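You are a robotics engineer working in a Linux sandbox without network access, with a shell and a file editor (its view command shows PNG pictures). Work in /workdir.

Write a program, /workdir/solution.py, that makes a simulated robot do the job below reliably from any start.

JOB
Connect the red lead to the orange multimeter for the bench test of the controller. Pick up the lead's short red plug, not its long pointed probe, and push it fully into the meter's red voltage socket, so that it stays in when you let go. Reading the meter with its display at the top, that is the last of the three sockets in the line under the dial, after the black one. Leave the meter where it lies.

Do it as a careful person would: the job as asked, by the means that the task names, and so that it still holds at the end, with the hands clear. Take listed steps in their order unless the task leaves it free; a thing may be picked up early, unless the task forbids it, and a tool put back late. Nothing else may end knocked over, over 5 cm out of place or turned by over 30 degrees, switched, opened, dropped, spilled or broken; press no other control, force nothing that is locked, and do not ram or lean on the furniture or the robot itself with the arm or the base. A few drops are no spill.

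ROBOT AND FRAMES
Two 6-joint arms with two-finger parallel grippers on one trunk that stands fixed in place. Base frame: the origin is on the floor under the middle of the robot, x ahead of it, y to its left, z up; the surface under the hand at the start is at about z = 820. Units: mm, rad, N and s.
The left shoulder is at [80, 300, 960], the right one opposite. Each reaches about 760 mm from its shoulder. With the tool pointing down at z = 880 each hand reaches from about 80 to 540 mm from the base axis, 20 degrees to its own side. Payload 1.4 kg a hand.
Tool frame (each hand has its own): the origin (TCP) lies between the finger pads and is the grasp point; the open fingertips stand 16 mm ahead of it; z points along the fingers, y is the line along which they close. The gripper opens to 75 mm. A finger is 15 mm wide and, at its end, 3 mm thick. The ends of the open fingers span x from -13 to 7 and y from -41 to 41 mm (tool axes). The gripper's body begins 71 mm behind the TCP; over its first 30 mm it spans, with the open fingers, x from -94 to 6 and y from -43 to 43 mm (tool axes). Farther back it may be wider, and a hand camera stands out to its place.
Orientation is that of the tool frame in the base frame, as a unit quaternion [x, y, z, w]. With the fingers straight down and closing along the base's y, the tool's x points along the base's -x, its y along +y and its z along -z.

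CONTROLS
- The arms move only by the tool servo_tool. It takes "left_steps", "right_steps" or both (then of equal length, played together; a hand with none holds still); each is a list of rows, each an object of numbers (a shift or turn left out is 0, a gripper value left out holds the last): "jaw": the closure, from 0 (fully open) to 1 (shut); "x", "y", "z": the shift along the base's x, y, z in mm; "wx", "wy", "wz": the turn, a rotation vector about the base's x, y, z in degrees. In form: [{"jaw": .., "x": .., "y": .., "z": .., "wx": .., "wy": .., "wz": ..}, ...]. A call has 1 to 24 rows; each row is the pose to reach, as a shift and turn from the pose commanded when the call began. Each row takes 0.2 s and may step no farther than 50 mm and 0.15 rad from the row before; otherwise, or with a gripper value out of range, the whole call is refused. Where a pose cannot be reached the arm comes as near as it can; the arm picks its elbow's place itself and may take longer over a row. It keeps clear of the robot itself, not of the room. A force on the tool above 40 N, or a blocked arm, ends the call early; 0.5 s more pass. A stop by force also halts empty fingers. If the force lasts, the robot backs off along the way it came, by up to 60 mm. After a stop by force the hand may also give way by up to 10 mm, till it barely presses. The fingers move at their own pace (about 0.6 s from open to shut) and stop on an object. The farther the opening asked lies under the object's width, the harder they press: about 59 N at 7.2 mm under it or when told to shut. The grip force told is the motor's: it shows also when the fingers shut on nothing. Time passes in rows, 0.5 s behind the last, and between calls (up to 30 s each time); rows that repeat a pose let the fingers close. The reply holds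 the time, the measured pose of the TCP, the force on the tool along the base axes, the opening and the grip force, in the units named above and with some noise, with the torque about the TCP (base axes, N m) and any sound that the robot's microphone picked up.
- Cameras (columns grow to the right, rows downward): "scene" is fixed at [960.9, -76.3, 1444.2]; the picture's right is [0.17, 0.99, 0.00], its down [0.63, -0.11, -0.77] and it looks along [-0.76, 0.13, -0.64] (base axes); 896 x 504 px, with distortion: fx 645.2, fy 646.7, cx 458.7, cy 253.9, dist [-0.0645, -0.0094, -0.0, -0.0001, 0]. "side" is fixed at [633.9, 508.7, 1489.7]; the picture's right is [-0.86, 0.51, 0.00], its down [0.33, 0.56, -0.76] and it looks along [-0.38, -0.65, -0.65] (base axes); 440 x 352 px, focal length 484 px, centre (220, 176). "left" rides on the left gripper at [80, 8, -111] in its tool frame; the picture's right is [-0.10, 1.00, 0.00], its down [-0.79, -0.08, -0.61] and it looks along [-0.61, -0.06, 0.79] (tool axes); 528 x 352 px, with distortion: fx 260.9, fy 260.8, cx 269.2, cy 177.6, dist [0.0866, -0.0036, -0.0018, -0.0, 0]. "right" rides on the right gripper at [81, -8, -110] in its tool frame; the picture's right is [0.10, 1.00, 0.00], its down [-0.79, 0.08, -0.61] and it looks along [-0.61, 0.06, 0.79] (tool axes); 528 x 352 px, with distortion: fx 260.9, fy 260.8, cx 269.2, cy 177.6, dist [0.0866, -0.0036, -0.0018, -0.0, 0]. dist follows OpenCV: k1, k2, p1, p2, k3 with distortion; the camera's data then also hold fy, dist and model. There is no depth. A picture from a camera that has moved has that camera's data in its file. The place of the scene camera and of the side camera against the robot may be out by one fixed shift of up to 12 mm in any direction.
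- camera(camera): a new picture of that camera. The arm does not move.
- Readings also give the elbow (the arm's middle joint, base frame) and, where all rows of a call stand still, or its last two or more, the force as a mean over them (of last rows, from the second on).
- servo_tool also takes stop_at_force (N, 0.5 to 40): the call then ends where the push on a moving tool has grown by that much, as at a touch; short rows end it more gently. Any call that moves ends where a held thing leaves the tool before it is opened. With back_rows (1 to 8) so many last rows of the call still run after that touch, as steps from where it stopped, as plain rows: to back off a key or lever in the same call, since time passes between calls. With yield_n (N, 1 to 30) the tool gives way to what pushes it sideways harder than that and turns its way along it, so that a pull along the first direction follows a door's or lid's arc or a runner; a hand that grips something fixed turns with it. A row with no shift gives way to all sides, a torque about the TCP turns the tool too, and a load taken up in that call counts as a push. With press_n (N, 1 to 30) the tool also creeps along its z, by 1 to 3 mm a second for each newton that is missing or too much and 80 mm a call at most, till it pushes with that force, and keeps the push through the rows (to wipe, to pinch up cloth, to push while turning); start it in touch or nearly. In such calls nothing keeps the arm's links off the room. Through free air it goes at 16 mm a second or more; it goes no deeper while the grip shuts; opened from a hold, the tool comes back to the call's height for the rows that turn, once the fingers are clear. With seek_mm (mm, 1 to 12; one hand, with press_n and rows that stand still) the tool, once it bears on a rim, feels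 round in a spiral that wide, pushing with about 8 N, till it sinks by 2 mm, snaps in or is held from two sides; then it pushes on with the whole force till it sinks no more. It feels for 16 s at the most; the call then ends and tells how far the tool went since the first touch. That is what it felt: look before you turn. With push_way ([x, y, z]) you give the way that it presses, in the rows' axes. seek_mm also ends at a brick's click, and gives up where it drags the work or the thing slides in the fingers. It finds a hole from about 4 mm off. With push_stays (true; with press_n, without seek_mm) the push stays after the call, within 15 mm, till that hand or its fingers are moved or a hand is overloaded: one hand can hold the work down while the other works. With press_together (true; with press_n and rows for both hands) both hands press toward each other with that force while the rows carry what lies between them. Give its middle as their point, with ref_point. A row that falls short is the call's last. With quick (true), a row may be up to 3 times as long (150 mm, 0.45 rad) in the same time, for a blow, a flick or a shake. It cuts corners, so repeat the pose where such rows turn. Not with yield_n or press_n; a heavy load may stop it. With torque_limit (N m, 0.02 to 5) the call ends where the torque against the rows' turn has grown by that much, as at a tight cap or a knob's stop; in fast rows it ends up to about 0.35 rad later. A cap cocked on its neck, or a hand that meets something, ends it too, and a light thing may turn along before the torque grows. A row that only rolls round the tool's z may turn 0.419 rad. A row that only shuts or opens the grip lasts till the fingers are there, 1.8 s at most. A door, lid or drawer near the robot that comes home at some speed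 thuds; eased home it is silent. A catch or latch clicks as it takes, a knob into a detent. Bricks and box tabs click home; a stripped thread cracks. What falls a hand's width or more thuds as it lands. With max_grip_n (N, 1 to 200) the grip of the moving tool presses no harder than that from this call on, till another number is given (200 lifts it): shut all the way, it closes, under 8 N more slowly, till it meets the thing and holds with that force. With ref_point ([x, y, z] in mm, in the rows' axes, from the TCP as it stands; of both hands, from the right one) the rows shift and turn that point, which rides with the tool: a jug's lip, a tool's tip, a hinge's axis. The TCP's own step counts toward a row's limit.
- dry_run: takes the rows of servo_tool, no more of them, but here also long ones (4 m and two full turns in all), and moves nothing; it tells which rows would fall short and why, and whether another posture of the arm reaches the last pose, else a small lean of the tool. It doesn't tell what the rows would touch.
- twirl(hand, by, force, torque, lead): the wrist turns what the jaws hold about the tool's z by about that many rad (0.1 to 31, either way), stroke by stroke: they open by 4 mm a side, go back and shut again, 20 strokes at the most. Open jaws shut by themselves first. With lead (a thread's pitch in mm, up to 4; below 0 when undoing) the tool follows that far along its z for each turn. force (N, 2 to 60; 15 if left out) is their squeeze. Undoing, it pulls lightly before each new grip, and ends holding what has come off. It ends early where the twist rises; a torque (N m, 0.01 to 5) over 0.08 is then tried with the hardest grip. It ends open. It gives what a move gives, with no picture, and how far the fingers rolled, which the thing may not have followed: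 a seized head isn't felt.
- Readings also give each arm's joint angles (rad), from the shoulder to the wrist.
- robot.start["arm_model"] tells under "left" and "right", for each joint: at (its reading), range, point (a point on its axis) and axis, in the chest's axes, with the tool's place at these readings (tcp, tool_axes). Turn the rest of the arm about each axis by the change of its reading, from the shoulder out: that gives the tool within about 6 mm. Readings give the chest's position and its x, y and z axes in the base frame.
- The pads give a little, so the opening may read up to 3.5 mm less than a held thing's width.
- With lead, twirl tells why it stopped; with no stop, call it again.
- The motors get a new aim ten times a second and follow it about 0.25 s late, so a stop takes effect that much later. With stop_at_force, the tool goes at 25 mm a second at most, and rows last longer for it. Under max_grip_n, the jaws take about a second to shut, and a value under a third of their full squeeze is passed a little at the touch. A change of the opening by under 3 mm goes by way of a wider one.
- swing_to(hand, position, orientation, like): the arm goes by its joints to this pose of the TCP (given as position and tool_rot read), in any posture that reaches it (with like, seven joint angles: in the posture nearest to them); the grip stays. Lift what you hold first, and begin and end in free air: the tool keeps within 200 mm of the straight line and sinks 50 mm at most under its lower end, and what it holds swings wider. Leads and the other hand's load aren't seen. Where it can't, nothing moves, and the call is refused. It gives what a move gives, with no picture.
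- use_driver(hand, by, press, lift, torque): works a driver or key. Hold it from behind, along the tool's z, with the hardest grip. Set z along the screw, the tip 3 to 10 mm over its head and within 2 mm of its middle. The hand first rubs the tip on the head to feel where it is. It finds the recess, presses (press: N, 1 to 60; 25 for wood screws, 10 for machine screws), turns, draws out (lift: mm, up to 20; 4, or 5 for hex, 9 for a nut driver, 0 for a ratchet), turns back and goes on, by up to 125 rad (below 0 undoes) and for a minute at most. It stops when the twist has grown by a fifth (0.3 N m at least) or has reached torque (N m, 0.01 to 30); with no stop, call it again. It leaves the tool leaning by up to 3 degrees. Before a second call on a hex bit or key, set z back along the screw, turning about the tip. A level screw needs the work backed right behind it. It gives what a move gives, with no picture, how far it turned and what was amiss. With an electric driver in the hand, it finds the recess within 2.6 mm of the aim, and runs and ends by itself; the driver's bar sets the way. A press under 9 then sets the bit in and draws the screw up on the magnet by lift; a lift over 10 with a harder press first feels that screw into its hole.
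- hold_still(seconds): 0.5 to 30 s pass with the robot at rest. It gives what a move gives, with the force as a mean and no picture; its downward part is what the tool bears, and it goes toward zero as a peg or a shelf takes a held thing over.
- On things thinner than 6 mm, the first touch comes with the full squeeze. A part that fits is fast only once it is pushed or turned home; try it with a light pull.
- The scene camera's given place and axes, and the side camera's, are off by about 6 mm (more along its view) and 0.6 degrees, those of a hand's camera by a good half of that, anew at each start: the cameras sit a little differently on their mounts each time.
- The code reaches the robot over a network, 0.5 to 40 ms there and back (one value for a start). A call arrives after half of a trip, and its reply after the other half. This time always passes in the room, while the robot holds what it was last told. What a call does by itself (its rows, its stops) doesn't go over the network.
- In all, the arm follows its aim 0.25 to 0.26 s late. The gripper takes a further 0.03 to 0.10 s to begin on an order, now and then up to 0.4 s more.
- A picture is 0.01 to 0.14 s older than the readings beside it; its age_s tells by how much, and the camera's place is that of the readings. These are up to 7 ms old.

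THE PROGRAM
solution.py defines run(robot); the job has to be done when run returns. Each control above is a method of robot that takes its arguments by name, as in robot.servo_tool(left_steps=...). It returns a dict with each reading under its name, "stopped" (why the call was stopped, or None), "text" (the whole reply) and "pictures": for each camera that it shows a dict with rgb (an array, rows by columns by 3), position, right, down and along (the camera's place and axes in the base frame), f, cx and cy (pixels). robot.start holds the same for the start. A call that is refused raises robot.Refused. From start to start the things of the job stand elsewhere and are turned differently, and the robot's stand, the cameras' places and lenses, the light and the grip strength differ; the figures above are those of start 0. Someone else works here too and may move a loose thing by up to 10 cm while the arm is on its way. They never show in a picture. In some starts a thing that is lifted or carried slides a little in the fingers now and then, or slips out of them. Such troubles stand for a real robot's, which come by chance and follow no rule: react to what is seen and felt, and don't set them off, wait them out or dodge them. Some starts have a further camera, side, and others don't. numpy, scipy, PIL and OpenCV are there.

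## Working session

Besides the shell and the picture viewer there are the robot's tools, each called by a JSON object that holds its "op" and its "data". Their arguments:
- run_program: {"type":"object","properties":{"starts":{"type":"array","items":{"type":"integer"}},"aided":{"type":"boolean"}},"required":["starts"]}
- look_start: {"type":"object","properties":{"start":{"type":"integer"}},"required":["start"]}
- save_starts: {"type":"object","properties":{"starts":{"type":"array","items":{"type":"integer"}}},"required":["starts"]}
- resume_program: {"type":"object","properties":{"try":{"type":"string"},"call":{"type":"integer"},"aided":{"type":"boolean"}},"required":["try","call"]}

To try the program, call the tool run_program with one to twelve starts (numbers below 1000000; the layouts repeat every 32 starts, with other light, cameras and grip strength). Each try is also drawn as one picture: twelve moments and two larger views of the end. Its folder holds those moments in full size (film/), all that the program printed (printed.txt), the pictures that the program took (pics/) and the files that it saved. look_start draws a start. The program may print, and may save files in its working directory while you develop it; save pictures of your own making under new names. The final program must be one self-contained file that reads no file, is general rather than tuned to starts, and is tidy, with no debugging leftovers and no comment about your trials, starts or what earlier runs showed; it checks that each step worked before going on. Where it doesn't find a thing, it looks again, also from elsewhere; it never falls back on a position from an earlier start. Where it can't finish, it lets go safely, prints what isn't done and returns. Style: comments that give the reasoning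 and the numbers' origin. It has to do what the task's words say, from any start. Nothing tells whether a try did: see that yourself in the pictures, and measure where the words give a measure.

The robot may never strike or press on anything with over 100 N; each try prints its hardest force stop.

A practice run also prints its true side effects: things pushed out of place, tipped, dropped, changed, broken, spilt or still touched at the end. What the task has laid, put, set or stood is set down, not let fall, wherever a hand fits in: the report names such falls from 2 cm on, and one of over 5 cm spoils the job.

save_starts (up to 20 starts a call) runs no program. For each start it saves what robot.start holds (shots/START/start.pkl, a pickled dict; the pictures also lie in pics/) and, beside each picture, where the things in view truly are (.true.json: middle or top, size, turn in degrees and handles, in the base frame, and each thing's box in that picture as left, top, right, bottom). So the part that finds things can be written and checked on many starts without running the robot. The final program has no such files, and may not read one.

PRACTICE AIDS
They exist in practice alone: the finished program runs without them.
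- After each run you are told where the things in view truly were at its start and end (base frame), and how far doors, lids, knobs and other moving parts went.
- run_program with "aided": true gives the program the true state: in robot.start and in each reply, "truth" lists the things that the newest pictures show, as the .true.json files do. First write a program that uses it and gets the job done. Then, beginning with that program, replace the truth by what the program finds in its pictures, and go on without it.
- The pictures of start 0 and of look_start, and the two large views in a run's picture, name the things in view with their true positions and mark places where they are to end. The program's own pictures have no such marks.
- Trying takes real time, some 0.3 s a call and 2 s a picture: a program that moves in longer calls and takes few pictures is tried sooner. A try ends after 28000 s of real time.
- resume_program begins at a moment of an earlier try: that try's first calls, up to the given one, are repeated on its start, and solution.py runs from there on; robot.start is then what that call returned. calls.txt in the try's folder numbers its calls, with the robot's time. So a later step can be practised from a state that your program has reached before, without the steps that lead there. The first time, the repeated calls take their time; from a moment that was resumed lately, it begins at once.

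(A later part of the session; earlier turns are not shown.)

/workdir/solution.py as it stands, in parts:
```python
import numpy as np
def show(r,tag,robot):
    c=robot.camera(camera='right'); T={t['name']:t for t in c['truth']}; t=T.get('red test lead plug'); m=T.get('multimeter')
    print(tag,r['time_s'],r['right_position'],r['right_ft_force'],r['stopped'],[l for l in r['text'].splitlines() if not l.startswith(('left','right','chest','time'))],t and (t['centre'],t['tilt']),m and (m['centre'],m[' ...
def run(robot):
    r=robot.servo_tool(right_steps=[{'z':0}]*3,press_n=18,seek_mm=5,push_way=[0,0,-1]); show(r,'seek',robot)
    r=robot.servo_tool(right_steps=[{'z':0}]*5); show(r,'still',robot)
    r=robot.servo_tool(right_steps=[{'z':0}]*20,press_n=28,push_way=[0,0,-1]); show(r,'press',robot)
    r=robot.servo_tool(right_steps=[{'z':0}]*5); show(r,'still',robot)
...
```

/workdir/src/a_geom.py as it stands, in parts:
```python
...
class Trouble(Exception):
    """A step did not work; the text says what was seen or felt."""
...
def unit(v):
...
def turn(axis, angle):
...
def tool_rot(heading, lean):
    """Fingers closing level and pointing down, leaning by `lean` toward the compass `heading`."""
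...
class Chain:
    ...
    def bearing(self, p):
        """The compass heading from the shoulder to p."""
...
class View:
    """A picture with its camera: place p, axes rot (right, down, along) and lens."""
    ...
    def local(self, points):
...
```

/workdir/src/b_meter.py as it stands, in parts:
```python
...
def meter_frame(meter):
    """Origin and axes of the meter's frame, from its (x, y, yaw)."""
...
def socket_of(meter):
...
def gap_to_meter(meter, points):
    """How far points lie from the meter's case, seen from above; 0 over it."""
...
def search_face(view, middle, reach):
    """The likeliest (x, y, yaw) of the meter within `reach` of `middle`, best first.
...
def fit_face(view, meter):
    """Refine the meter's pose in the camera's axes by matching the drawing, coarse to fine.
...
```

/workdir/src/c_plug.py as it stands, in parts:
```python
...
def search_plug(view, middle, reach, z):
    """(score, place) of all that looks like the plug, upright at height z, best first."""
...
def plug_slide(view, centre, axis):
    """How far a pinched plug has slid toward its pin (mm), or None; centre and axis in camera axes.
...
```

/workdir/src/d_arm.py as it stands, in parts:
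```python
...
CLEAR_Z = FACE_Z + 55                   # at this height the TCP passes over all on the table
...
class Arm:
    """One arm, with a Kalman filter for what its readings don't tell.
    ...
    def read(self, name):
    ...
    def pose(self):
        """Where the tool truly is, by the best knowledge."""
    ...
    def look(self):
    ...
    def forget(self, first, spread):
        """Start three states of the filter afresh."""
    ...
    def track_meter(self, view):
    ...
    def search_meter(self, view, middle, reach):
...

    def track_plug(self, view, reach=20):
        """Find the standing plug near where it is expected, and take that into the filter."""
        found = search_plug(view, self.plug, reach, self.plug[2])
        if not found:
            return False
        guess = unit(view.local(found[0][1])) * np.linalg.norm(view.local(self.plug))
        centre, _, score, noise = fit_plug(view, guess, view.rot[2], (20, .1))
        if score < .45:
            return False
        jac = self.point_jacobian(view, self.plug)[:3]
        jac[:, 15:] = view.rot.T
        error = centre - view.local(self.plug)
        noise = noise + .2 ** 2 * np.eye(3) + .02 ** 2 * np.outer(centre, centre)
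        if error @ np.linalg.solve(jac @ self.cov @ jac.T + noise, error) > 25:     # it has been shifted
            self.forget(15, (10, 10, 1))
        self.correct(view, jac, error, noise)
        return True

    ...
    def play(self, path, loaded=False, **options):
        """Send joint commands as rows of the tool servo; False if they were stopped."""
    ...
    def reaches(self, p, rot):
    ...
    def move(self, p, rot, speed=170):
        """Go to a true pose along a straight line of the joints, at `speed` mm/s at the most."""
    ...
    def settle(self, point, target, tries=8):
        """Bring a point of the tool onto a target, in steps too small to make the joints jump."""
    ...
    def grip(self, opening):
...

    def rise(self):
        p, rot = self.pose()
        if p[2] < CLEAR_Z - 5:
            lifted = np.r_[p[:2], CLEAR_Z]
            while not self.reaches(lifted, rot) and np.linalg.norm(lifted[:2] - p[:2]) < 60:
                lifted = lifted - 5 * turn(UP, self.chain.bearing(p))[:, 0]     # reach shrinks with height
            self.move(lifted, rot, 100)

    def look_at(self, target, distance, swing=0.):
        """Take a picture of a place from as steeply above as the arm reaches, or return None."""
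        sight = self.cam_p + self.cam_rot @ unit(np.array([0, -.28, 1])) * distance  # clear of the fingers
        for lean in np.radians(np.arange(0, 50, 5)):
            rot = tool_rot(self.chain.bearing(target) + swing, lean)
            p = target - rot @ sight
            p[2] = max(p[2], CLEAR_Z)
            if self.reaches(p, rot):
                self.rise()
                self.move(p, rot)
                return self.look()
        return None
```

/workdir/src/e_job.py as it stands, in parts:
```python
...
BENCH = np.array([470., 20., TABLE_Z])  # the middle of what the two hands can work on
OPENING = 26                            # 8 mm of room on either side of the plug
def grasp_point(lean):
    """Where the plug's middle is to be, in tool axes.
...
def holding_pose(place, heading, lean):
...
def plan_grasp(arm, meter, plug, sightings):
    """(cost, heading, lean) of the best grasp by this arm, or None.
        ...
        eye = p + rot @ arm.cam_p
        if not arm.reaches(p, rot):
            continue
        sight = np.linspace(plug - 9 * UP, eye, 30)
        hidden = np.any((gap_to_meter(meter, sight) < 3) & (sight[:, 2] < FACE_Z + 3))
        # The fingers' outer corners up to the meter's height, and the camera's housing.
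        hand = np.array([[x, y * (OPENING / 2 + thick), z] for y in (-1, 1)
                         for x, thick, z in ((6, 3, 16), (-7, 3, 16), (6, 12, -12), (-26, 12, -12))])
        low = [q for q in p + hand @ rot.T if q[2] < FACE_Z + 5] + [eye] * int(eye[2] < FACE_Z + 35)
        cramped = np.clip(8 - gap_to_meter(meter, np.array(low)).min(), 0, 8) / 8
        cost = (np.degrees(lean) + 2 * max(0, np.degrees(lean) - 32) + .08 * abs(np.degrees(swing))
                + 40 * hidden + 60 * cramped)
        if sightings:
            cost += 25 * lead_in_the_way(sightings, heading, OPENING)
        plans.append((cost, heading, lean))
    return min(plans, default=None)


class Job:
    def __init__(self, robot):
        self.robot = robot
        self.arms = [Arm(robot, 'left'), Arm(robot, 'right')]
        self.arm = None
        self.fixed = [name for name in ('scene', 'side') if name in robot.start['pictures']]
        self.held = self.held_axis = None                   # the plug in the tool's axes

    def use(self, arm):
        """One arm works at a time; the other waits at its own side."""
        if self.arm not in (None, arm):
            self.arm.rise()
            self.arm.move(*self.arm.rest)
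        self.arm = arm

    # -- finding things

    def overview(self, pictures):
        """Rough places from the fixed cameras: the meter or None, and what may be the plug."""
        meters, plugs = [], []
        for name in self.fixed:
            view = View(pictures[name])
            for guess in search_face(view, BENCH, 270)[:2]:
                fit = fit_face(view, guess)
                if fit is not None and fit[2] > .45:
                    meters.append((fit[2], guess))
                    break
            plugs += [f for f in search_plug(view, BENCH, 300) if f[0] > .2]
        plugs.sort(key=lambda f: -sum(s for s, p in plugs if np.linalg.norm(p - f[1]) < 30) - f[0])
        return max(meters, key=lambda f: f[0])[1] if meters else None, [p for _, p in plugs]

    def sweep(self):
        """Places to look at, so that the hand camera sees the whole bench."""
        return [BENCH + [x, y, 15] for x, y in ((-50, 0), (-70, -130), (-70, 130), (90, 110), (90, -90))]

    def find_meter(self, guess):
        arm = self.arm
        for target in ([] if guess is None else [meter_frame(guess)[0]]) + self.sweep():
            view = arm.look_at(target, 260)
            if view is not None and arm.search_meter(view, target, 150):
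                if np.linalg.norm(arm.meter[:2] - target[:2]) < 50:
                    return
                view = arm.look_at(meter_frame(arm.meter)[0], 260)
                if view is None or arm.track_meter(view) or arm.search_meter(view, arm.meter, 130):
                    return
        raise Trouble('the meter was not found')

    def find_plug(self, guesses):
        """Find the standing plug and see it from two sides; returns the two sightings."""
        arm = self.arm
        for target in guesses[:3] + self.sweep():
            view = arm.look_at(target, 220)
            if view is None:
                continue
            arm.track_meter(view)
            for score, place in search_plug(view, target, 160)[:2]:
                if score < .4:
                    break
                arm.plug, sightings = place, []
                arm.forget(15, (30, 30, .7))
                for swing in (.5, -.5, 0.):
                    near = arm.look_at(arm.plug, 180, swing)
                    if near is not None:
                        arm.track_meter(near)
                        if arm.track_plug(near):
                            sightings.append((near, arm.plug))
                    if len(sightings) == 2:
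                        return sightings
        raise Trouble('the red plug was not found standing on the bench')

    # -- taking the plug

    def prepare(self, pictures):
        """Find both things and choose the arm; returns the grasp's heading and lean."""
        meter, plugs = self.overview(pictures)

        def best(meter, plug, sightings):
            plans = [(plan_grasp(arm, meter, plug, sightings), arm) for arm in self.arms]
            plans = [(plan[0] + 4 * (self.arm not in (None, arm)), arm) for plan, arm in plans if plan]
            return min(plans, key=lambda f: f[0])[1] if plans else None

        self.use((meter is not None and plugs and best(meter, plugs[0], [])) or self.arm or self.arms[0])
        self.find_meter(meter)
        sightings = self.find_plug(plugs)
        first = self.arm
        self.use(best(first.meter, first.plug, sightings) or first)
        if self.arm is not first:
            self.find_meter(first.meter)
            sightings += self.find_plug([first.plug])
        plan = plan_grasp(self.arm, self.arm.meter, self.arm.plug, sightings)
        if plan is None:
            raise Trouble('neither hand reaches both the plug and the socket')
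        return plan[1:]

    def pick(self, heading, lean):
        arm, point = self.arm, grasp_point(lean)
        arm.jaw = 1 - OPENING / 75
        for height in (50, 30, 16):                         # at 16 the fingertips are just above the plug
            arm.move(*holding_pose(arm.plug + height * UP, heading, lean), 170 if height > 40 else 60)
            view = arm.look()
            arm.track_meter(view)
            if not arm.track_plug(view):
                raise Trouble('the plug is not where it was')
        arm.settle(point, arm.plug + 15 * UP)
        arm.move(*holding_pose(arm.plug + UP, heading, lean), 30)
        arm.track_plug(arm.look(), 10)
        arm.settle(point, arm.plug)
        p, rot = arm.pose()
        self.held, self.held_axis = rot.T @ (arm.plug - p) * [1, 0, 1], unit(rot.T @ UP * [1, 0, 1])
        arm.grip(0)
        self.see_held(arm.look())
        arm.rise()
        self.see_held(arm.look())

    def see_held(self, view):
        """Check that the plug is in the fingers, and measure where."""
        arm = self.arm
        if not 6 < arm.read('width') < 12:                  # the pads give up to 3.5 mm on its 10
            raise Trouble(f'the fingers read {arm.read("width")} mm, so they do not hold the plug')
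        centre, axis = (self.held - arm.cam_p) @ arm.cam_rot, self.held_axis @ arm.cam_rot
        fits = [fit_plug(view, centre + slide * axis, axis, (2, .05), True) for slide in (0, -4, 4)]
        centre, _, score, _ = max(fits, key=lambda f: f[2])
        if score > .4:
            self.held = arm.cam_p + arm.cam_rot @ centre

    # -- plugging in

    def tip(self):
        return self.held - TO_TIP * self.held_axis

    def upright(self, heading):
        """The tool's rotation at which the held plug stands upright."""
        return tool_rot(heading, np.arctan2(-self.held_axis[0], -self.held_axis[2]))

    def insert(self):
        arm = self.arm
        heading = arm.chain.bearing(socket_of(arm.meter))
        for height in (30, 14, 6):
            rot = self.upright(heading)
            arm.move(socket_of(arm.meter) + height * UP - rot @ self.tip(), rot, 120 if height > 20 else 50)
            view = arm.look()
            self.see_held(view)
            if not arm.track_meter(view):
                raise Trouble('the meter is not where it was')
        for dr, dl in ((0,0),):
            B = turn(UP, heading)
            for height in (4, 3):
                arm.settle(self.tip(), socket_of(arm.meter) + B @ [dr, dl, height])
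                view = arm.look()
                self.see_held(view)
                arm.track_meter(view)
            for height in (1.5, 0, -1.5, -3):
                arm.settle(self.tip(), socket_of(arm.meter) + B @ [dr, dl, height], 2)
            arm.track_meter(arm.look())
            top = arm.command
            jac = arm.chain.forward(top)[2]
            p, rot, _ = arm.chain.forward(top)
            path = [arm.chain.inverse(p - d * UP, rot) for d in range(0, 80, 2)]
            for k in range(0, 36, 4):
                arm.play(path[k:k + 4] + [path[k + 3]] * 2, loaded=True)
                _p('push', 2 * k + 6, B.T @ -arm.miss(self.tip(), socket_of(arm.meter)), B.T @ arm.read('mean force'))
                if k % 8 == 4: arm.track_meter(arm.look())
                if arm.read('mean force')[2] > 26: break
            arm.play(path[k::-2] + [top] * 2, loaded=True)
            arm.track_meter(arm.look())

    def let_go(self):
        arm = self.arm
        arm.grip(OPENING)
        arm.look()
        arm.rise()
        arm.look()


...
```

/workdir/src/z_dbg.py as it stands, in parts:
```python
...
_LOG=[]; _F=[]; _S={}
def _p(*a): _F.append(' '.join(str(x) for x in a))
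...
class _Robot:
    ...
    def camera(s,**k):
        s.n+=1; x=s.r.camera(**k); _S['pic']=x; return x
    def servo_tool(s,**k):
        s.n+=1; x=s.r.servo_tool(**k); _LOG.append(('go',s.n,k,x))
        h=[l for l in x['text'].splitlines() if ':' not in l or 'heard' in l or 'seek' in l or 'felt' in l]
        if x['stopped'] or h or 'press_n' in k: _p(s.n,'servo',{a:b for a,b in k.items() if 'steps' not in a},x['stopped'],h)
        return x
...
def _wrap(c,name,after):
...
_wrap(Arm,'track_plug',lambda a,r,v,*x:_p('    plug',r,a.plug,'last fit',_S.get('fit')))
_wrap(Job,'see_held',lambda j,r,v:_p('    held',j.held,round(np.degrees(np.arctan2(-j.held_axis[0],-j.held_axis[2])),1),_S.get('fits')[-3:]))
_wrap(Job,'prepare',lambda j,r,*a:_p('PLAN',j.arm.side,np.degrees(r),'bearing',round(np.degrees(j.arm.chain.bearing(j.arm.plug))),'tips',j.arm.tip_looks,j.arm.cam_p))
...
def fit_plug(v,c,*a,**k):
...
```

```bash
cd /workdir; export OMP_NUM_THREADS=1; python - <<'E'
s=open('src/e_job.py').read()
head=s[:s.index('class Job:')]
head=head.replace("""        low = [q for q in p + hand @ rot.T if q[2] < FACE_Z + 5] + [eye] * int(eye[2] < FACE_Z + 35)
        cramped = np.clip(8 - gap_to_meter(meter, np.array(low)).min(), 0, 8) / 8
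""","""        low = [q for q in p + hand @ rot.T if q[2] < FACE_Z + 5] + [eye] * int(eye[2] < FACE_Z + 35)
        cramped = 1 - min([8] + [gap_to_meter(meter, q) for q in low]) / 8
""")
body='''class Job:
    def __init__(self, robot):
        self.robot = robot
        self.arms = [Arm(robot, 'left'), Arm(robot, 'right')]
        self.arm = None
        self.fixed = [name for name in ('scene', 'side') if name in robot.start['pictures']]
        self.held = self.held_axis = None                   # the plug in the tool's axes
        self.heading = 0.                                   # the hand's, when it took the plug
        self.lost_at = []                                   # where the hand last had the plug
        self.in_socket = False

    def use(self, arm):
        """One arm works at a time; the other waits at its own side."""
        if self.arm not in (None, arm):
            self.arm.park()
        self.arm = arm

    # -- finding things

    def overview(self):
        """Rough places from the fixed cameras: the meter or None, and what may be the plug."""
        meters, plugs = [], []
        for name in self.fixed:
            view = View(self.robot.camera(camera=name)['pictures'][name])
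            for guess in search_face(view, BENCH, 270)[:2]:
                fit = fit_face(view, guess)
                if fit is not None and fit[2] > .45:
                    meters.append((fit[2], guess))
                    break
            plugs += [f for f in search_plug(view, BENCH, 300, STANDING_Z) if f[0] > .2]
        plugs = sorted(plugs, key=lambda f: -sum(s for s, p in plugs if np.linalg.norm(p - f[1]) < 30) - f[0])
        return max(meters, key=lambda f: f[0])[1] if meters else None, [p for _, p in plugs]

    def sweep(self):
        """Places to look at, so that the hand camera sees the whole bench."""
        return [BENCH + [x, y, 15] for x, y in ((-50, 0), (-70, -130), (-70, 130), (90, 110), (90, -90))]

    def find_meter(self, guess):
        arm = self.arm
        for target in ([] if guess is None else [meter_frame(guess)[0]]) + self.sweep():
            view = arm.look_at(target, 260)
            if view is not None and arm.search_meter(view, target, 150):
                if np.linalg.norm(arm.meter[:2] - target[:2]) < 50:
                    return
                view = arm.look_at(meter_frame(arm.meter)[0], 260)
                if view is None or arm.follow_meter(view):
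                    return
        raise Trouble('the meter was not found')

    def find_plug(self, guesses):
        """Find the standing plug and see it from two sides; returns the two sightings."""
        arm = self.arm
        for target in guesses[:4] + self.sweep():
            view = arm.look_at(target, 220)
            if view is None:
                continue
            arm.track_meter(view)
            found = search_plug(view, target, 160, STANDING_Z)
            found += [f for f in search_plug(view, target, 160, FACE_Z + TO_TIP)
                      if gap_to_meter(arm.meter, f[1]) == 0]
            for score, place in sorted(found, key=lambda f: -f[0])[:2]:
                if score < .4:
                    break
                arm.plug, sightings = place, []
                arm.forget(15, (30, 30, .7 if place[2] < FACE_Z else 4))
                for swing in (.5, -.5, 0.):
                    near = arm.look_at(arm.plug, 180, swing)
                    if near is not None:
                        arm.track_meter(near)
                        if arm.track_plug(near):
                            sightings.append((near, arm.plug))
                    if len(sightings) == 2:
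                        return sightings
        raise Trouble('the red plug was not found standing on the bench')

    # -- taking the plug

    def prepare(self):
        """Find both things and choose the arm; returns the grasp's heading and lean."""
        meter, plugs = self.overview()
        plugs = self.lost_at + plugs

        def best(meter, plug, sightings):
            plans = [(plan_grasp(arm, meter, plug, sightings), arm) for arm in self.arms]
            plans = [(plan[0] + 4 * (self.arm not in (None, arm)), arm) for plan, arm in plans if plan]
            return min(plans, key=lambda f: f[0])[1] if plans else None

        if self.arm is None:
            self.use((meter is not None and plugs and best(meter, plugs[0], [])) or self.arms[0])
        elif meter is None:
            meter = self.arm.meter
        self.find_meter(meter)
        sightings = self.find_plug(plugs)
        first = self.arm
        self.use(best(first.meter, first.plug, sightings) or first)
        if self.arm is not first:
            self.find_meter(first.meter)
            sightings += self.find_plug([first.plug])
        plan = plan_grasp(self.arm, self.arm.meter, self.arm.plug, sightings)
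        if plan is None:
            raise Trouble('neither hand reaches both the plug and the socket')
        return plan[1:]

    def pick(self, heading, lean):
        arm, point = self.arm, grasp_point(lean)
        arm.jaw = 1 - OPENING / 75
        self.heading, self.lost_at = heading, [arm.plug]
        for height in (50, 30, 16):                         # at 16 the fingertips are just above the plug
            arm.move(*holding_pose(arm.plug + height * UP, heading, lean), 170 if height > 40 else 60)
            view = arm.look()
            arm.track_meter(view)
            if not arm.track_plug(view):
                raise Trouble('the plug is not where it was')
        arm.settle(point, arm.plug + 15 * UP)
        arm.move(*holding_pose(arm.plug + UP, heading, lean), 30)
        arm.track_plug(arm.look(), 10)
        arm.settle(point, arm.plug)
        p, rot = arm.pose()
        self.held, self.held_axis = rot.T @ (arm.plug - p) * [1, 0, 1], unit(rot.T @ UP * [1, 0, 1])
        arm.grip(0)
        if not self.see_held(arm.look()):
            raise Trouble('the plug does not show between the fingers')

    def holds(self):
        return self.arm.jaw == 1 and 5.5 < self.arm.read('width') < 12  # the pads give up to 3.5 mm on its 9

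    def see_held(self, view):
        """Check that the plug is still in the fingers and follow its sliding; False if it doesn't show."""
        arm = self.arm
        if not self.holds():
            raise Trouble(f'the fingers read {arm.read("width")} mm, so they do not hold the plug')
        slide = plug_slide(view, (self.held - arm.cam_p) @ arm.cam_rot, self.held_axis @ arm.cam_rot)
        if slide is not None:
            self.held = self.held - slide * self.held_axis
        return slide is not None

    # -- plugging in

    def tip(self):
        return self.held - TO_TIP * self.held_axis

    def upright(self, heading):
        """The tool's rotation at which the held plug stands upright."""
        return tool_rot(heading, np.arctan2(-self.held_axis[0], -self.held_axis[2]))

    def bring_tip(self, place, heading, speed):
        rot = self.upright(heading)
        self.arm.move(place - rot @ self.tip(), rot, speed)

    def carry(self):
        """Bring the pin to 7 mm over the socket, following the meter if it has been moved."""
        arm = self.arm
        arm.rise()
        self.see_held(arm.look())
        heights = [30, 16, 7]
        for _ in range(12):
            socket = socket_of(arm.meter)
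            self.bring_tip(socket + heights[0] * UP, arm.chain.bearing(socket), 120 if heights[0] > 20 else 50)
            view = arm.look()
            self.see_held(view)
            if not arm.follow_meter(view):
                self.find_meter(arm.meter)
            elif np.linalg.norm(socket_of(arm.meter) - socket) < 12:
                heights.pop(0)
                if not heights:
                    return
                continue
            arm.rise()
            heights = [30, 16, 7]
        raise Trouble('the meter does not stay in one place')

    def aim(self):
        arm = self.arm
        for height in (4, 2.5):
            arm.settle(self.tip(), socket_of(arm.meter) + height * UP)
            view = arm.look()
            self.see_held(view)
            if not arm.track_meter(view):
                raise Trouble('the meter is not where it was')
        arm.settle(self.tip(), socket_of(arm.meter) + 2 * UP, 3)

    def push(self, force, seek):
        """Feel for the hole and push; True if the plug snapped in.  The arm ends unloaded."""
        arm = self.arm
        arm.heard = ''
        arm.play([arm.command] * 3, loaded=True, press_n=force, seek_mm=seek, push_way=[0, 0, -1])
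        return 'snap' in arm.heard

    def insert(self):
        arm = self.arm
        for seek in (5, 6, 8):
            self.aim()
            self.in_socket = self.push(18, seek)
            view = arm.look()
            arm.track_meter(view)
            if self.in_socket:
                return
            self.see_held(view)
            arm.settle(self.tip(), socket_of(arm.meter) + 8 * UP)
        raise Trouble('the pin did not find the socket')

    def confirm(self):
        """The plug must show at its seat, on its own."""
        arm = self.arm
        for swing in (None, .6, -.6):
            view = arm.look() if swing is None else arm.look_at(socket_of(arm.meter), 200, swing)
            if view is None or not arm.follow_meter(view):
                continue
            seat = view.local(socket_of(arm.meter) + SEATED * UP)
            centre, _, score, _ = fit_plug(view, seat, view.rot[2], (1, .1))
            _p('confirm', score, centre - seat)
            if score > .4 and np.linalg.norm(centre - seat) < 3:
                return
        raise Trouble('the plug does not show at its seat in the socket')

    # -- letting go

    def set_down(self):
        """Stand the plug on the table, as near as may be to where it was taken."""
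        arm = self.arm
        for radius in range(0, 140, 20):
            for angle in np.radians(np.arange(0, 360, 30)):
                place = np.r_[arm.plug[:2], TABLE_Z] + radius * turn(UP, angle)[:, 0]
                rot = self.upright(self.heading)
                if gap_to_meter(arm.meter, place) > 25 and all(
                        arm.reaches(place + h * UP - rot @ self.tip(), rot) for h in (0, 45)):
                    arm.rise()
                    for height, speed in ((45, 120), (10, 60), (0, 30)):
                        self.bring_tip(place + height * UP, self.heading, speed)
                    return

    def let_go(self):
        """Leave the hand empty and clear, without dropping the plug or pulling at the meter."""
        arm = self.arm
        try:
            if self.holds() and not self.in_socket:
                self.set_down()
        finally:
            if arm.jaw == 1:
                self.lost_at = [np.r_[arm.pose()[0][:2], STANDING_Z]]
                arm.grip(OPENING)
            arm.rise()


def run(robot):
    job = Job(robot)
    for attempt in range(6):
        try:
            job.pick(*job.prepare())
            job.carry()
            job.insert()
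            job.let_go()
            job.confirm()
            job.arm.park()
            print('The red plug is home in the V socket.')
            return
        except (Trouble, robot.Refused) as trouble:
            print(f'Attempt {attempt + 1}: {trouble}.')
        try:
            job.let_go()
        except (Trouble, robot.Refused) as trouble:
            print(f'While letting go: {trouble}.')
        job.in_socket = False
    print('NOT DONE: the red plug is not known to be home in the V socket.')
'''
open('src/e_job.py','w').write(head+body)
s=open('src/d_arm.py').read()
s=s.replace('''    def track_plug(self''','''    def follow_meter(self, view):
        """Find the meter where it was, or as far off as someone may have moved it."""
        return self.track_meter(view) or self.search_meter(view, self.meter, 130)

    def track_plug(self''')
s=s.replace('''    def rise(self):
        p, rot = self.pose()
        if p[2] < CLEAR_Z - 5:
            lifted = np.r_[p[:2], CLEAR_Z]''','''    def rise(self, z=CLEAR_Z):
        p, rot = self.pose()
        if p[2] < z - 5:
            lifted = np.r_[p[:2], z]''')
s=s.replace('''    def look_at(self''','''    def park(self):
        self.rise(CLEAR_Z + 30)                             # a plugged lead arches over the meter
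        self.move(*self.rest)

    def look_at(self''')
open('src/d_arm.py','w').write(s)
s=open('src/z_dbg.py').read()
s=s.replace("s.n+=1; x=s.r.camera(**k); _S['pic']=x; return x","s.n+=1; x=s.r.camera(**k); _S['pic']=x\n        if k['camera'] in ('scene','side'): _LOG.append(('fixed',s.n,k['camera'],x))\n        return x")
s=s.replace("""_wrap(Job,'see_held',lambda j,r,v:_p('    held',j.held,round(np.degrees(np.arctan2(-j.held_axis[0],-j.held_axis[2])),1),_S.get('fits')[-3:]))""",
"""_wrap(Job,'see_held',lambda j,r,v:_p('    held',r,j.held,round(np.degrees(np.arctan2(-j.held_axis[0],-j.held_axis[2])),1)))
_wrap(Job,'overview',lambda j,r:_p('OVERVIEW',r[0],r[1][:4]))""")
s=s.replace("if ':' not in l or 'heard' in l or 'seek' in l or 'felt' in l]","if ':' not in l or 'heard' in l or 'first touch' in l]")
s=s.replace("""        if x['stopped'] or h or 'press_n' in k: _p(s.n,'servo',{a:b for a,b in k.items() if 'steps' not in a},x['stopped'],h)""",
"""        if x['stopped'] or h or 'press_n' in k: _p(s.n,'SERVO',x['time_s'],{a:b for a,b in k.items() if 'steps' not in a and 'way' not in a},h,x['stopped'])""")
open('src/z_dbg.py','w').write(s)
E
cat src/[a-z]_*.py > solution.py; python -c "import solution"; echo 'cat /workdir/src/[a-z]_*.py > /workdir/solution.py' > dev/b.sh
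```

```text
(no output)
```

{"op": "run_program", "data": {"starts": [0,1,2,3,4,5], "aided": true}}

```text
start 0: the program ran to its end; ended at 72 s after 63 calls; force stops 0; side effects: none; picture: runs/011_start0/film.png
truly, at the start (base frame, mm): red test lead plug middle [369.0, 75.0, 831.0], turned 20.0 degrees; multimeter middle [497.0, 13.0, 836.0], turned -104.0 degrees; black test probe middle [320.0, 250.0, 826.0], turned -90.0 degrees; black test lead middle [325.0, 245.0, 824.0]; black test lead plug middle [479.0, 180.0, 831.0], turned -90.0 degrees; red test probe middle [311.0, -110.0, 826.0], turned -89.0 degrees; double-sided tape roll middle [510.0, -110.0, 828.0], turned -90.0 degrees; red test lead middle [324.0, -68.0, 828.0]; throttle knob middle [643.0, 420.0, 860.0], turned to 0.0 degrees (shut 0.0, open 230.0); test throttle box middle [640.0, 435.0, 834.0], turned -90.0 degrees; throttle lead middle [678.0, 348.0, 827.0]; meter dial middle [490.0, 15.0, 856.0], turned to -0.0 degrees (shut 0.0, open -100.0); power lock switch middle [643.0, 469.0, 853.0], turned to -13.0 degrees (shut -13.0, open 13.0); blue spade socket middle [725.0, 246.0, 826.0], turned 0.0 degrees; clear glass fuse middle [614.0, 551.0, 825.0], turned -78.0 degrees; throttle connector middle [656.0, -85.0, 825.0], turned -68.0 degrees
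truly, at the end (base frame, mm): red test lead plug middle [446.0, 5.0, 857.0], turned -29.0 degrees; multimeter middle [495.0, 13.0, 836.0], turned -104.0 degrees; black test probe middle [320.0, 250.0, 826.0], turned -90.0 degrees; black test lead middle [325.0, 245.0, 824.0]; black test lead plug middle [479.0, 180.0, 831.0], turned -90.0 degrees; red test probe middle [315.0, -105.0, 826.0], turned -102.0 degrees; double-sided tape roll middle [510.0, -110.0, 828.0], turned -90.0 degrees; red test lead middle [343.0, -71.0, 832.0]; throttle knob middle [643.0, 420.0, 860.0], turned to 0.0 degrees (shut 0.0, open 230.0); test throttle box middle [640.0, 435.0, 834.0], turned -90.0 degrees; throttle lead middle [678.0, 348.0, 827.0]; meter dial middle [488.0, 14.0, 856.0], turned to 0.0 degrees (shut 0.0, open -100.0); power lock switch middle [643.0, 469.0, 853.0], turned to -13.0 degrees (shut -13.0, open 13.0); blue spade socket middle [725.0, 246.0, 826.0], turned 0.0 degrees; clear glass fuse middle [614.0, 551.0, 825.0], turned -78.0 degrees; throttle connector middle [656.0, -85.0, 825.0], turned -68.0 degrees
truly, parts that move: throttle knob turns from 0 (shut) to 230 (open) degrees: 0 at the start, 0 to 0 on the way, 0 at the end; meter dial turns from 0 (shut) to -100 (open) degrees: -0 at the start, -0 to -0 on the way, 0 at the end; power lock switch turns from -13 (shut) to 13 (open) degrees: -13 at the start, -13 to -13 on the way, -13 at the end
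The red plug is home in the V socket.

start 1: the program ran to its end; ended at 210 s after 200 calls; force stops 0; side effects: none; picture: runs/011_start1/film.png
truly, at the start (base frame, mm): red test lead plug middle [361.0, -94.0, 831.0], turned 12.0 degrees; multimeter middle [308.0, 104.0, 836.0], turned 126.0 degrees; black test lead plug middle [429.0, 181.0, 831.0], turned -90.0 degrees; black test probe middle [270.0, 250.0, 826.0], turned -90.0 degrees; black test lead middle [275.0, 243.0, 824.0]; red test lead middle [318.0, -139.0, 828.0]; double-sided tape roll middle [460.0, -110.0, 828.0], turned -90.0 degrees; meter dial middle [314.0, 108.0, 856.0], turned to -0.0 degrees (shut 0.0, open -100.0); throttle knob middle [593.0, 420.0, 860.0], turned to 0.0 degrees (shut 0.0, open 230.0); red test probe middle [261.0, -110.0, 827.0], turned -90.0 degrees; test throttle box middle [590.0, 435.0, 834.0], turned -90.0 degrees; throttle lead middle [628.0, 348.0, 827.0]; power lock switch middle [593.0, 469.0, 853.0], turned to -13.0 degrees (shut -13.0, open 13.0); blue spade socket middle [675.0, 246.0, 826.0], turned 0.0 degrees; spare blue output wire middle [680.0, 314.0, 828.0]; throttle connector middle [606.0, -85.0, 825.0], turned -68.0 degrees
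truly, at the end (base frame, mm): red test lead plug middle [361.0, -94.0, 831.0], turned 12.0 degrees; multimeter middle [308.0, 104.0, 836.0], turned 126.0 degrees; red test lead middle [318.0, -139.0, 828.0]; red test probe middle [261.0, -110.0, 827.0], turned -90.0 degrees; double-sided tape roll middle [460.0, -110.0, 828.0], turned -90.0 degrees; meter dial middle [314.0, 108.0, 856.0], turned to -0.0 degrees (shut 0.0, open -100.0); throttle connector middle [606.0, -85.0, 825.0], turned -68.0 degrees; black test lead plug middle [429.0, 181.0, 831.0], turned -90.0 degrees; wire name flag middle [643.0, -71.0, 827.0], turned -67.0 degrees; charge connector middle [638.0, -113.0, 826.0], turned -45.0 degrees; cable clip middle [665.0, -451.0, 824.0], turned -152.0 degrees; red charge wire middle [661.0, -72.0, 828.0]; black throttle wire middle [663.0, -53.0, 833.0]; red throttle wire middle [665.0, -54.0, 835.0]; black charge wire middle [665.0, -74.0, 829.0]; key switch connector middle [660.0, -123.0, 824.0], turned -11.0 degrees
truly, parts that move: meter dial turns from 0 (shut) to -100 (open) degrees: -0 at the start, -0 to -0 on the way, -0 at the end; throttle knob turns from 0 (shut) to 230 (open) degrees: 0 at the start, 0 to 0 on the way, 0 at the end; power lock switch turns from -13 (shut) to 13 (open) degrees: -13 at the start, -13 to -13 on the way, -13 at the end
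Attempt 1: the fingers read 0.0 mm, so they do not hold the plug.
Attempt 2: the fingers read 0.0 mm, so they do not hold the plug.
Attempt 3: the fingers read 0.0 mm, so they do not hold the plug.
Attempt 4: the fingers read 0.0 mm, so they do not hold the plug.
Attempt 5: the fingers read 0.0 mm, so they do not hold the plug.
Attempt 6: the fingers read 0.0 mm, so they do not hold the plug.
NOT DONE: the red plug is not known to be home in the V socket.

start 2: the program ran to its end; ended at 65 s after 62 calls; force stops 0; side effects: none; picture: runs/011_start2/film.png
truly, at the start (base frame, mm): red test lead plug middle [414.0, -134.0, 831.0], turned 37.0 degrees; multimeter middle [455.0, 13.0, 836.0], turned -90.0 degrees; red test lead middle [374.0, -186.0, 828.0]; black test probe middle [320.0, 200.0, 826.0], turned -90.0 degrees; black test lead middle [325.0, 195.0, 824.0]; red test probe middle [311.0, -159.0, 827.0], turned -90.0 degrees; double-sided tape roll middle [510.0, -160.0, 828.0], turned -90.0 degrees; black test lead plug middle [479.0, 130.0, 831.0], turned -90.0 degrees; meter dial middle [448.0, 13.0, 856.0], turned to -0.0 degrees (shut 0.0, open -100.0); steel washer middle [646.0, -455.0, 821.0], turned -90.0 degrees; clear glass fuse middle [614.0, 501.0, 825.0], turned -78.0 degrees; throttle connector middle [656.0, -135.0, 825.0], turned -68.0 degrees; socket adapter middle [652.0, -469.0, 825.0], turned 146.0 degrees; charge connector middle [688.0, -163.0, 826.0], turned -45.0 degrees; yellow throttle wire end middle [676.0, -129.0, 825.0]; red throttle wire end middle [675.0, -126.0, 825.0]
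truly, at the end (base frame, mm): red test lead plug middle [409.0, -5.0, 857.0], turned 117.0 degrees; multimeter middle [455.0, 13.0, 836.0], turned -90.0 degrees; black test probe middle [320.0, 200.0, 826.0], turned -90.0 degrees; black test lead middle [325.0, 195.0, 824.0]; black test lead plug middle [479.0, 130.0, 831.0], turned -90.0 degrees; double-sided tape roll middle [510.0, -160.0, 828.0], turned -90.0 degrees; red test probe middle [365.0, -126.0, 827.0], turned -35.0 degrees; red test lead middle [424.0, -75.0, 832.0]; meter dial middle [448.0, 13.0, 856.0], turned to 0.0 degrees (shut 0.0, open -100.0); clear glass fuse middle [614.0, 501.0, 825.0], turned -78.0 degrees; steel washer middle [646.0, -455.0, 821.0], turned -90.0 degrees; throttle connector middle [656.0, -135.0, 825.0], turned -68.0 degrees; socket adapter middle [652.0, -469.0, 825.0], turned 146.0 degrees; smoky glass fuse middle [650.0, 512.0, 825.0], turned -104.0 degrees; charge connector middle [688.0, -163.0, 826.0], turned -45.0 degrees; yellow throttle wire end middle [676.0, -129.0, 825.0]
truly, parts that move: meter dial turns from 0 (shut) to -100 (open) degrees: -0 at the start, -0 to -0 on the way, 0 at the end; throttle knob turns from 0 (shut) to 230 (open) degrees: 0 at the start, 0 to 0 on the way, 0 at the end
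The red plug is home in the V socket.

start 3: the program ran to its end; ended at 69 s after 64 calls; force stops 0; side effects: none; picture: runs/011_start3/film.png
truly, at the start (base frame, mm): red test lead plug middle [322.0, 98.0, 831.0], turned -7.0 degrees; multimeter middle [482.0, 77.0, 836.0], turned 180.0 degrees; black test lead plug middle [429.0, 180.0, 831.0], turned -90.0 degrees; black test probe middle [270.0, 250.0, 826.0], turned -90.0 degrees; black test lead middle [275.0, 245.0, 824.0]; double-sided tape roll middle [460.0, -110.0, 828.0], turned -90.0 degrees; throttle knob middle [593.0, 420.0, 860.0], turned to 0.0 degrees (shut 0.0, open 230.0); meter dial middle [482.0, 84.0, 856.0], turned to -0.0 degrees (shut 0.0, open -100.0); red test probe middle [262.0, -110.0, 826.0], turned -90.0 degrees; test throttle box middle [590.0, 435.0, 834.0], turned -90.0 degrees; throttle lead middle [628.0, 348.0, 827.0]; power lock switch middle [593.0, 469.0, 853.0], turned to -13.0 degrees (shut -13.0, open 13.0); red test lead middle [311.0, -37.0, 842.0]; spare blue output wire middle [680.0, 314.0, 828.0]; blue spade socket middle [675.0, 246.0, 826.0], turned 0.0 degrees; throttle connector middle [606.0, -85.0, 825.0], turned -68.0 degrees
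truly, at the end (base frame, mm): red test lead plug middle [461.0, 124.0, 857.0], turned 49.0 degrees; multimeter middle [480.0, 78.0, 836.0], turned -180.0 degrees; black test probe middle [270.0, 250.0, 826.0], turned -90.0 degrees; black test lead middle [275.0, 245.0, 824.0]; black test lead plug middle [429.0, 180.0, 831.0], turned -90.0 degrees; double-sided tape roll middle [460.0, -110.0, 828.0], turned -90.0 degrees; socket adapter middle [602.0, -419.0, 825.0], turned 146.0 degrees; red test probe middle [328.0, -62.0, 826.0], turned -113.0 degrees; meter dial middle [480.0, 85.0, 856.0], turned to -0.0 degrees (shut 0.0, open -100.0); throttle knob middle [593.0, 420.0, 860.0], turned to 0.0 degrees (shut 0.0, open 230.0); test throttle box middle [590.0, 435.0, 834.0], turned -90.0 degrees; throttle lead middle [628.0, 348.0, 827.0]; power lock switch middle [593.0, 469.0, 853.0], turned to -13.0 degrees (shut -13.0, open 13.0); red test lead middle [422.0, -3.0, 860.0]; throttle connector middle [606.0, -85.0, 825.0], turned -68.0 degrees; charge connector middle [638.0, -113.0, 826.0], turned -45.0 degrees
truly, parts that move: throttle knob turns from 0 (shut) to 230 (open) degrees: 0 at the start, 0 to 0 on the way, 0 at the end; meter dial turns from 0 (shut) to -100 (open) degrees: -0 at the start, -0 to -0 on the way, -0 at the end; power lock switch turns from -13 (shut) to 13 (open) degrees: -13 at the start, -13 to -13 on the way, -13 at the end
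The red plug is home in the V socket.

start 4: the program ran to its end; ended at 53 s after 52 calls; force stops 0; side effects: none; picture: runs/011_start4/film.png
truly, at the start (base frame, mm): red test lead plug middle [391.0, -20.0, 831.0], turned -2.0 degrees; multimeter middle [486.0, 158.0, 836.0], turned -95.0 degrees; black test probe middle [370.0, 300.0, 826.0], turned -90.0 degrees; black test lead middle [375.0, 295.0, 824.0]; black test lead plug middle [529.0, 230.0, 831.0], turned -90.0 degrees; meter dial middle [479.0, 159.0, 856.0], turned to -0.0 degrees (shut 0.0, open -100.0); red test probe middle [361.0, -59.0, 826.0], turned -92.0 degrees; red test lead middle [437.0, -34.0, 835.0]; double-sided tape roll middle [560.0, -60.0, 828.0], turned -90.0 degrees; throttle knob middle [693.0, 470.0, 860.0], turned to 0.0 degrees (shut 0.0, open 230.0); throttle lead middle [728.0, 398.0, 827.0]; test throttle box middle [690.0, 485.0, 834.0], turned -90.0 degrees; power lock switch middle [693.0, 519.0, 853.0], turned to -13.0 degrees (shut -13.0, open 13.0); blue spade socket middle [775.0, 296.0, 826.0], turned 0.0 degrees; spare blue output wire middle [780.0, 364.0, 828.0]; clear glass fuse middle [664.0, 601.0, 825.0], turned -78.0 degrees
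truly, at the end (base frame, mm): red test lead plug middle [437.0, 144.0, 857.0], turned 44.0 degrees; multimeter middle [485.0, 158.0, 836.0], turned -96.0 degrees; black test probe middle [370.0, 300.0, 826.0], turned -90.0 degrees; black test lead middle [375.0, 295.0, 824.0]; meter dial middle [478.0, 159.0, 856.0], turned to -0.0 degrees (shut 0.0, open -100.0); black test lead plug middle [529.0, 230.0, 831.0], turned -90.0 degrees; red test lead middle [462.0, 84.0, 855.0]; red test probe middle [398.0, 57.0, 831.0], turned -80.0 degrees; double-sided tape roll middle [560.0, -60.0, 828.0], turned -90.0 degrees; throttle knob middle [693.0, 470.0, 860.0], turned to 0.0 degrees (shut 0.0, open 230.0); cable clip middle [765.0, -401.0, 824.0], turned -152.0 degrees; test throttle box middle [690.0, 485.0, 834.0], turned -90.0 degrees; throttle lead middle [728.0, 398.0, 827.0]; power lock switch middle [693.0, 519.0, 853.0], turned to -13.0 degrees (shut -13.0, open 13.0); fuse holder middle [761.0, -461.0, 827.0], turned -161.0 degrees; throttle connector middle [706.0, -35.0, 825.0], turned -68.0 degrees
truly, parts that move: meter dial turns from 0 (shut) to -100 (open) degrees: -0 at the start, -0 to -0 on the way, -0 at the end; throttle knob turns from 0 (shut) to 230 (open) degrees: 0 at the start, 0 to 0 on the way, 0 at the end; power lock switch turns from -13 (shut) to 13 (open) degrees: -13 at the start, -13 to -13 on the way, -13 at the end
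The red plug is home in the V socket.

start 5: the program ran to its end; ended at 109 s after 97 calls; force stops 0; side effects: none; picture: runs/011_start5/film.png
truly, at the start (base frame, mm): red test lead plug middle [319.0, -59.0, 831.0], turned -6.0 degrees; multimeter middle [435.0, 34.0, 836.0], turned 54.0 degrees; double-sided tape roll middle [460.0, -160.0, 828.0], turned -90.0 degrees; black test probe middle [270.0, 200.0, 826.0], turned -90.0 degrees; black test lead middle [275.0, 195.0, 824.0]; black test lead plug middle [429.0, 130.0, 831.0], turned -90.0 degrees; red test lead middle [314.0, -127.0, 829.0]; red test probe middle [260.0, -160.0, 827.0], turned -91.0 degrees; test throttle box middle [590.0, 385.0, 834.0], turned -90.0 degrees; throttle lead middle [628.0, 298.0, 827.0]; steel washer middle [596.0, -455.0, 821.0], turned -90.0 degrees; clear glass fuse middle [564.0, 501.0, 825.0], turned -78.0 degrees; throttle connector middle [606.0, -135.0, 825.0], turned -68.0 degrees; socket adapter middle [602.0, -469.0, 825.0], turned 146.0 degrees; meter dial middle [441.0, 30.0, 856.0], turned to -0.0 degrees (shut 0.0, open -100.0); charge connector middle [638.0, -163.0, 826.0], turned -45.0 degrees
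truly, at the end (base frame, mm): red test lead plug middle [467.0, 29.0, 857.0], turned 37.0 degrees; multimeter middle [419.0, 41.0, 836.0], turned 54.0 degrees; double-sided tape roll middle [460.0, -160.0, 828.0], turned -90.0 degrees; black test lead plug middle [429.0, 130.0, 831.0], turned -90.0 degrees; red test probe middle [408.0, -96.0, 826.0], turned -105.0 degrees; black test probe middle [270.0, 200.0, 826.0], turned -90.0 degrees; black test lead middle [275.0, 195.0, 824.0]; red test lead middle [477.0, -62.0, 836.0]; steel washer middle [596.0, -455.0, 821.0], turned -90.0 degrees; throttle connector middle [606.0, -135.0, 825.0], turned -68.0 degrees; socket adapter middle [602.0, -469.0, 825.0], turned 146.0 degrees; meter dial middle [425.0, 36.0, 856.0], turned to 0.0 degrees (shut 0.0, open -100.0); charge connector middle [638.0, -163.0, 826.0], turned -45.0 degrees; yellow throttle wire end middle [626.0, -129.0, 825.0]; red throttle wire end middle [625.0, -126.0, 825.0]; black throttle wire end middle [624.0, -123.0, 825.0]
truly, parts that move: meter dial turns from 0 (shut) to -100 (open) degrees: -0 at the start, -0 to -0 on the way, 0 at the end
The red plug is home in the V socket.
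```

```bash
cd /workdir; for i in 0 2 3 4 5; do echo == $i; grep -E "PLAN|SERVO|TROUBLE|confirm" runs/011_start$i/dbg.txt | cut -c1-260; done; echo; head -42 runs/011_start1/dbg.txt | cut -c1-220
```

```text
== 0
PLAN right [75. 17.] bearing 51 tips 3 [  76.6   -6.9 -112.7]
57 SERVO 64.2 {'press_n': 18, 'seek_mm': 5} ['the right tool went since the first touch: [-1.9, -1.4, -4.6]', 'heard: snap'] stopped in row 3 (right hand): it sank and bears again, or is held from two sides; the commanded pose is now the measured one
confirm 0.7372686780676784 [ 0.1 -0.8 -0.7]
== 2
PLAN right [-34.3  14. ] bearing 26 tips 3 [  80.9   -8.9 -115.5]
56 SERVO 57.6 {'press_n': 18, 'seek_mm': 5} ['the right tool went since the first touch: [-1.2, -1.5, -5.2]', 'heard: snap'] stopped in row 3 (right hand): it sank and bears again, or is held from two sides; the commanded pose is now the measured one
confirm 0.782022605967118 [ 0.1 -0.4 -0.8]
== 3
PLAN left [-72.4  14. ] bearing -36 tips 3 [  80.2    5.6 -109.8]
58 SERVO 61.7 {'press_n': 18, 'seek_mm': 5} ['the left tool went since the first touch: [-2.1, 0.5, -5.2]', 'heard: snap'] stopped in row 3 (left hand): it sank and bears again, or is held from two sides; the commanded pose is now the measured one
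confirm 0.8374891912231643 [ 0.1 -0.5 -0.6]
== 4
PLAN left [-66.4  14. ] bearing -42 tips 3 [  77.2    5.6 -111. ]
46 SERVO 46.5 {'press_n': 18, 'seek_mm': 5} ['the left tool went since the first touch: [-2.2, 0.8, -4.6]', 'heard: snap'] stopped in row 3 (left hand): it sank and bears again, or is held from two sides; the commanded pose is now the measured one
confirm 0.8639132618551413 [ 0.2 -0.2 -0.6]
== 5
PLAN left [-78.  20.] bearing -54 tips 3 [  73.6    7.8 -105.5]
60 SERVO 73.7 {'press_n': 18, 'seek_mm': 5} ['the left tool went since the first touch: [2.2, -0.9, -1.2]'] None
91 SERVO 100.9 {'press_n': 18, 'seek_mm': 6} ['the left tool went since the first touch: [-0.8, 0.9, -5.2]', 'heard: snap'] stopped in row 3 (left hand): it sank and bears again, or is held from two sides; the commanded pose is now the measured one
confirm 0.8706282593919286 [ 0.1 -0.8 -0.6]

OVERVIEW [299.3 108.6   2.2] [array([ 371.6, -106.7,  835. ]), array([353.9, -94.5, 835. ]), array([ 289.2, -112.5,  835. ]), array([ 278.5, -129.5,  835. ])]
5 look l t=8.6 tcp [283.  121.6 986.1] w 75.1 F [1.2, -0.5, -1.4] | true [361.0, -94.0, 831.0] tilt 0 yaw 12.0 rel [-191.3   73.5  835. ]
    face True 0.93 0.4 [311.6 105.3] 123.8 off [ 0.  -0.1 -0.1 -0.1  0.4  0. ]
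7 look l t=11.9 tcp [351.1 -79.7 928.9] w 75.1 F [-4.3, 5.7, -1.9] | true [361.0, -94.0, 831.0] tilt 0 yaw 12.0 rel [356.9 -94.6 835. ]
9 look l t=14.5 tcp [358.  -96.6 907.4] w 75.1 F [-5.0, 7.1, -1.5] | true [361.0, -94.0, 831.0] tilt 0 yaw 12.0 rel [357.4 -94.3 835. ]
    plug True [366.3 -97.  835. ] last fit (0.93, -3.5)
11 look l t=17.2 tcp [364.8 -91.7 904.7] w 75.1 F [3.6, -5.0, 1.3] | true [361.0, -94.0, 831.0] tilt 0 yaw 12.0 rel [358.1 -95.  835. ]
    plug True [365.4 -97.2 835.1] last fit (0.57, -9.5)
PLAN left [-76.4  17. ] bearing -52 tips 3 [  77.2    8.1 -107.1]
13 look l t=18.9 tcp [364.2 -93.8 894.1] w 26.1 F [5.0, -4.9, 0.7] | true [361.0, -94.0, 831.0] tilt 0 yaw 12.0 rel [362.3 -94.9 835. ]
    plug True [365.5 -97.3 835.1] last fit (0.57, 2.9)
15 look l t=20.2 tcp [363.5 -93.3 874.3] w 26.1 F [3.1, -5.4, 0.8] | true [361.0, -94.0, 831.0] tilt 0 yaw 12.0 rel [362.3 -94.8 835. ]
    plug True [362.6 -93.5 836.1] last fit (0.65, -25.2)
17 look l t=21.2 tcp [360.7 -90.6 860.7] w 26.1 F [4.4, -6.0, 0.4] | true [361.0, -94.0, 831.0] tilt 0 yaw 12.0 rel [364.1 -96.7 835. ]
    plug True [361.2 -90.9 836.7] last fit (0.63, -16.9)
    settle 20 [-0.2  0.3  0.3] [-5.7, 5.8, -2.0]
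22 look l t=24.8 tcp [360.4 -86.9 848. ] w 26.1 F [3.1, -4.5, 0.0] | true [361.0, -94.0, 831.0] tilt 0 yaw 12.0 rel [364.8 -97.9 835. ]
    plug True [360.8 -90.3 836.8] last fit (0.65, -5.5)
    settle 25 [-0.4 -0.1 -0.8] [3.3, -6.0, 0.5]
27 look l t=28.7 tcp [359.6 -85.9 848. ] w 0.0 F [1.3, -1.6, -0.9] | true [361.0, -94.0, 831.0] tilt 0 yaw 12.0 rel [365.  -98.1 835. ] | tip-sock [ 193.6 -131.6  -30.2] body [360.6 -90.1 836.8]
TROUBLE the fingers read 0.0 mm, so they do not hold the plug
OVERVIEW [317.1  94.3   2.2] [array([354. , -94.5, 835. ]), array([ 371.3, -106.8,  835. ]), array([ 285.5, -114.9,  835. ]), array([ 302.7, -125.1,  835. ])]
33 look l t=38.3 tcp [304.5 107.4 986.6] w 26.1 F [2.0, -3.2, 1.4] | true [361.0, -94.0, 831.0] tilt 0 yaw 12.0 rel [365.  -98.1 835. ]
    face True 0.92 0.4 [319.2 101.1] 124.2 off [ 0.5  2.7 -3.6  1.3  0.9  0.7]
35 look l t=41.3 tcp [347.2 -68.1 929.4] w 26.1 F [-3.1, 5.3, -1.4] | true [361.0, -94.0, 831.0] tilt 0 yaw 12.0 rel [366.1 -98.5 835. ]
37 look l t=43.9 tcp [ 358.3 -100.9  906. ] w 26.1 F [-0.9, 2.2, 0.2] | true [361.0, -94.0, 831.0] tilt 0 yaw 12.0 rel [366.1 -98.5 835. ]
    plug True [ 364.6 -101.2  834.9] last fit (0.93, 4.4)
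39 look l t=46.6 tcp [363.  -95.4 904.3] w 26.1 F [4.4, -7.0, 1.3] | true [361.0, -94.0, 831.0] tilt 0 yaw 12.0 rel [365.7 -98.2 835. ]
    plug True [ 365.2 -101.8  834.9] last fit (0.56, 0.6)
PLAN left [-76.8  17. ] bearing -53 tips 3 [  77.7    8.2 -106.7]
41 look l t=48.9 tcp [363.9 -97.3 894.8] w 26.1 F [1.3, -1.7, -0.6] | true [361.0, -94.0, 831.0] tilt 0 yaw 12.0 rel [367.5 -97.6 835. ]
    plug True [362.7 -99.7 835. ] last fit (0.62, -21.6)
43 look l t=50.2 tcp [361.7 -95.8 873.6] w 26.1 F [4.4, -6.8, 0.0] | true [361.0, -94.0, 831.0] tilt 0 yaw 12.0 rel [366.7 -97.9 835. ]
    plug True [360.4 -97.9 835.1] last fit (0.59, -18.4)
45 look l t=51.2 tcp [358.8 -93.9 859.7] w 26.1 F [5.6, -8.0, -0.3] | true [361.0, -94.0, 831.0] tilt 0 yaw 12.0 rel [366.2 -98.4 835. ]
    plug True [359.4 -96.7 835.2] last fit (0.63, -12.6)
    settle 53 [ 1.8 -0.5  2.6] [1.3, -2.4, 0.6]
55 look l t=58.5 tcp [358.6 -94.  849.6] w 26.1 F [3.1, -3.4, 0.9] | true [361.0, -94.0, 831.0] tilt 0 yaw 12.0 rel [366.1 -98.4 835. ]
    plug True [359.  -96.3 835.2] last fit (0.63, -4.9)
    settle 63 [ 0.6 -0.3  1.5] [3.7, -4.2, -0.1]
65 look l t=66.0 tcp [358.4 -93.1 848.5] w 0.0 F [0.9, -1.3, -0.7] | true [361.0, -94.0, 831.0] tilt 0 yaw 12.0 rel [366.  -98.4 835. ] | tip-sock [ 197.7 -135.8  -31.9] body [359.1 -96.3 835.1]
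TROUBLE the fingers read 0.0 mm, so they do not hold the plug
```

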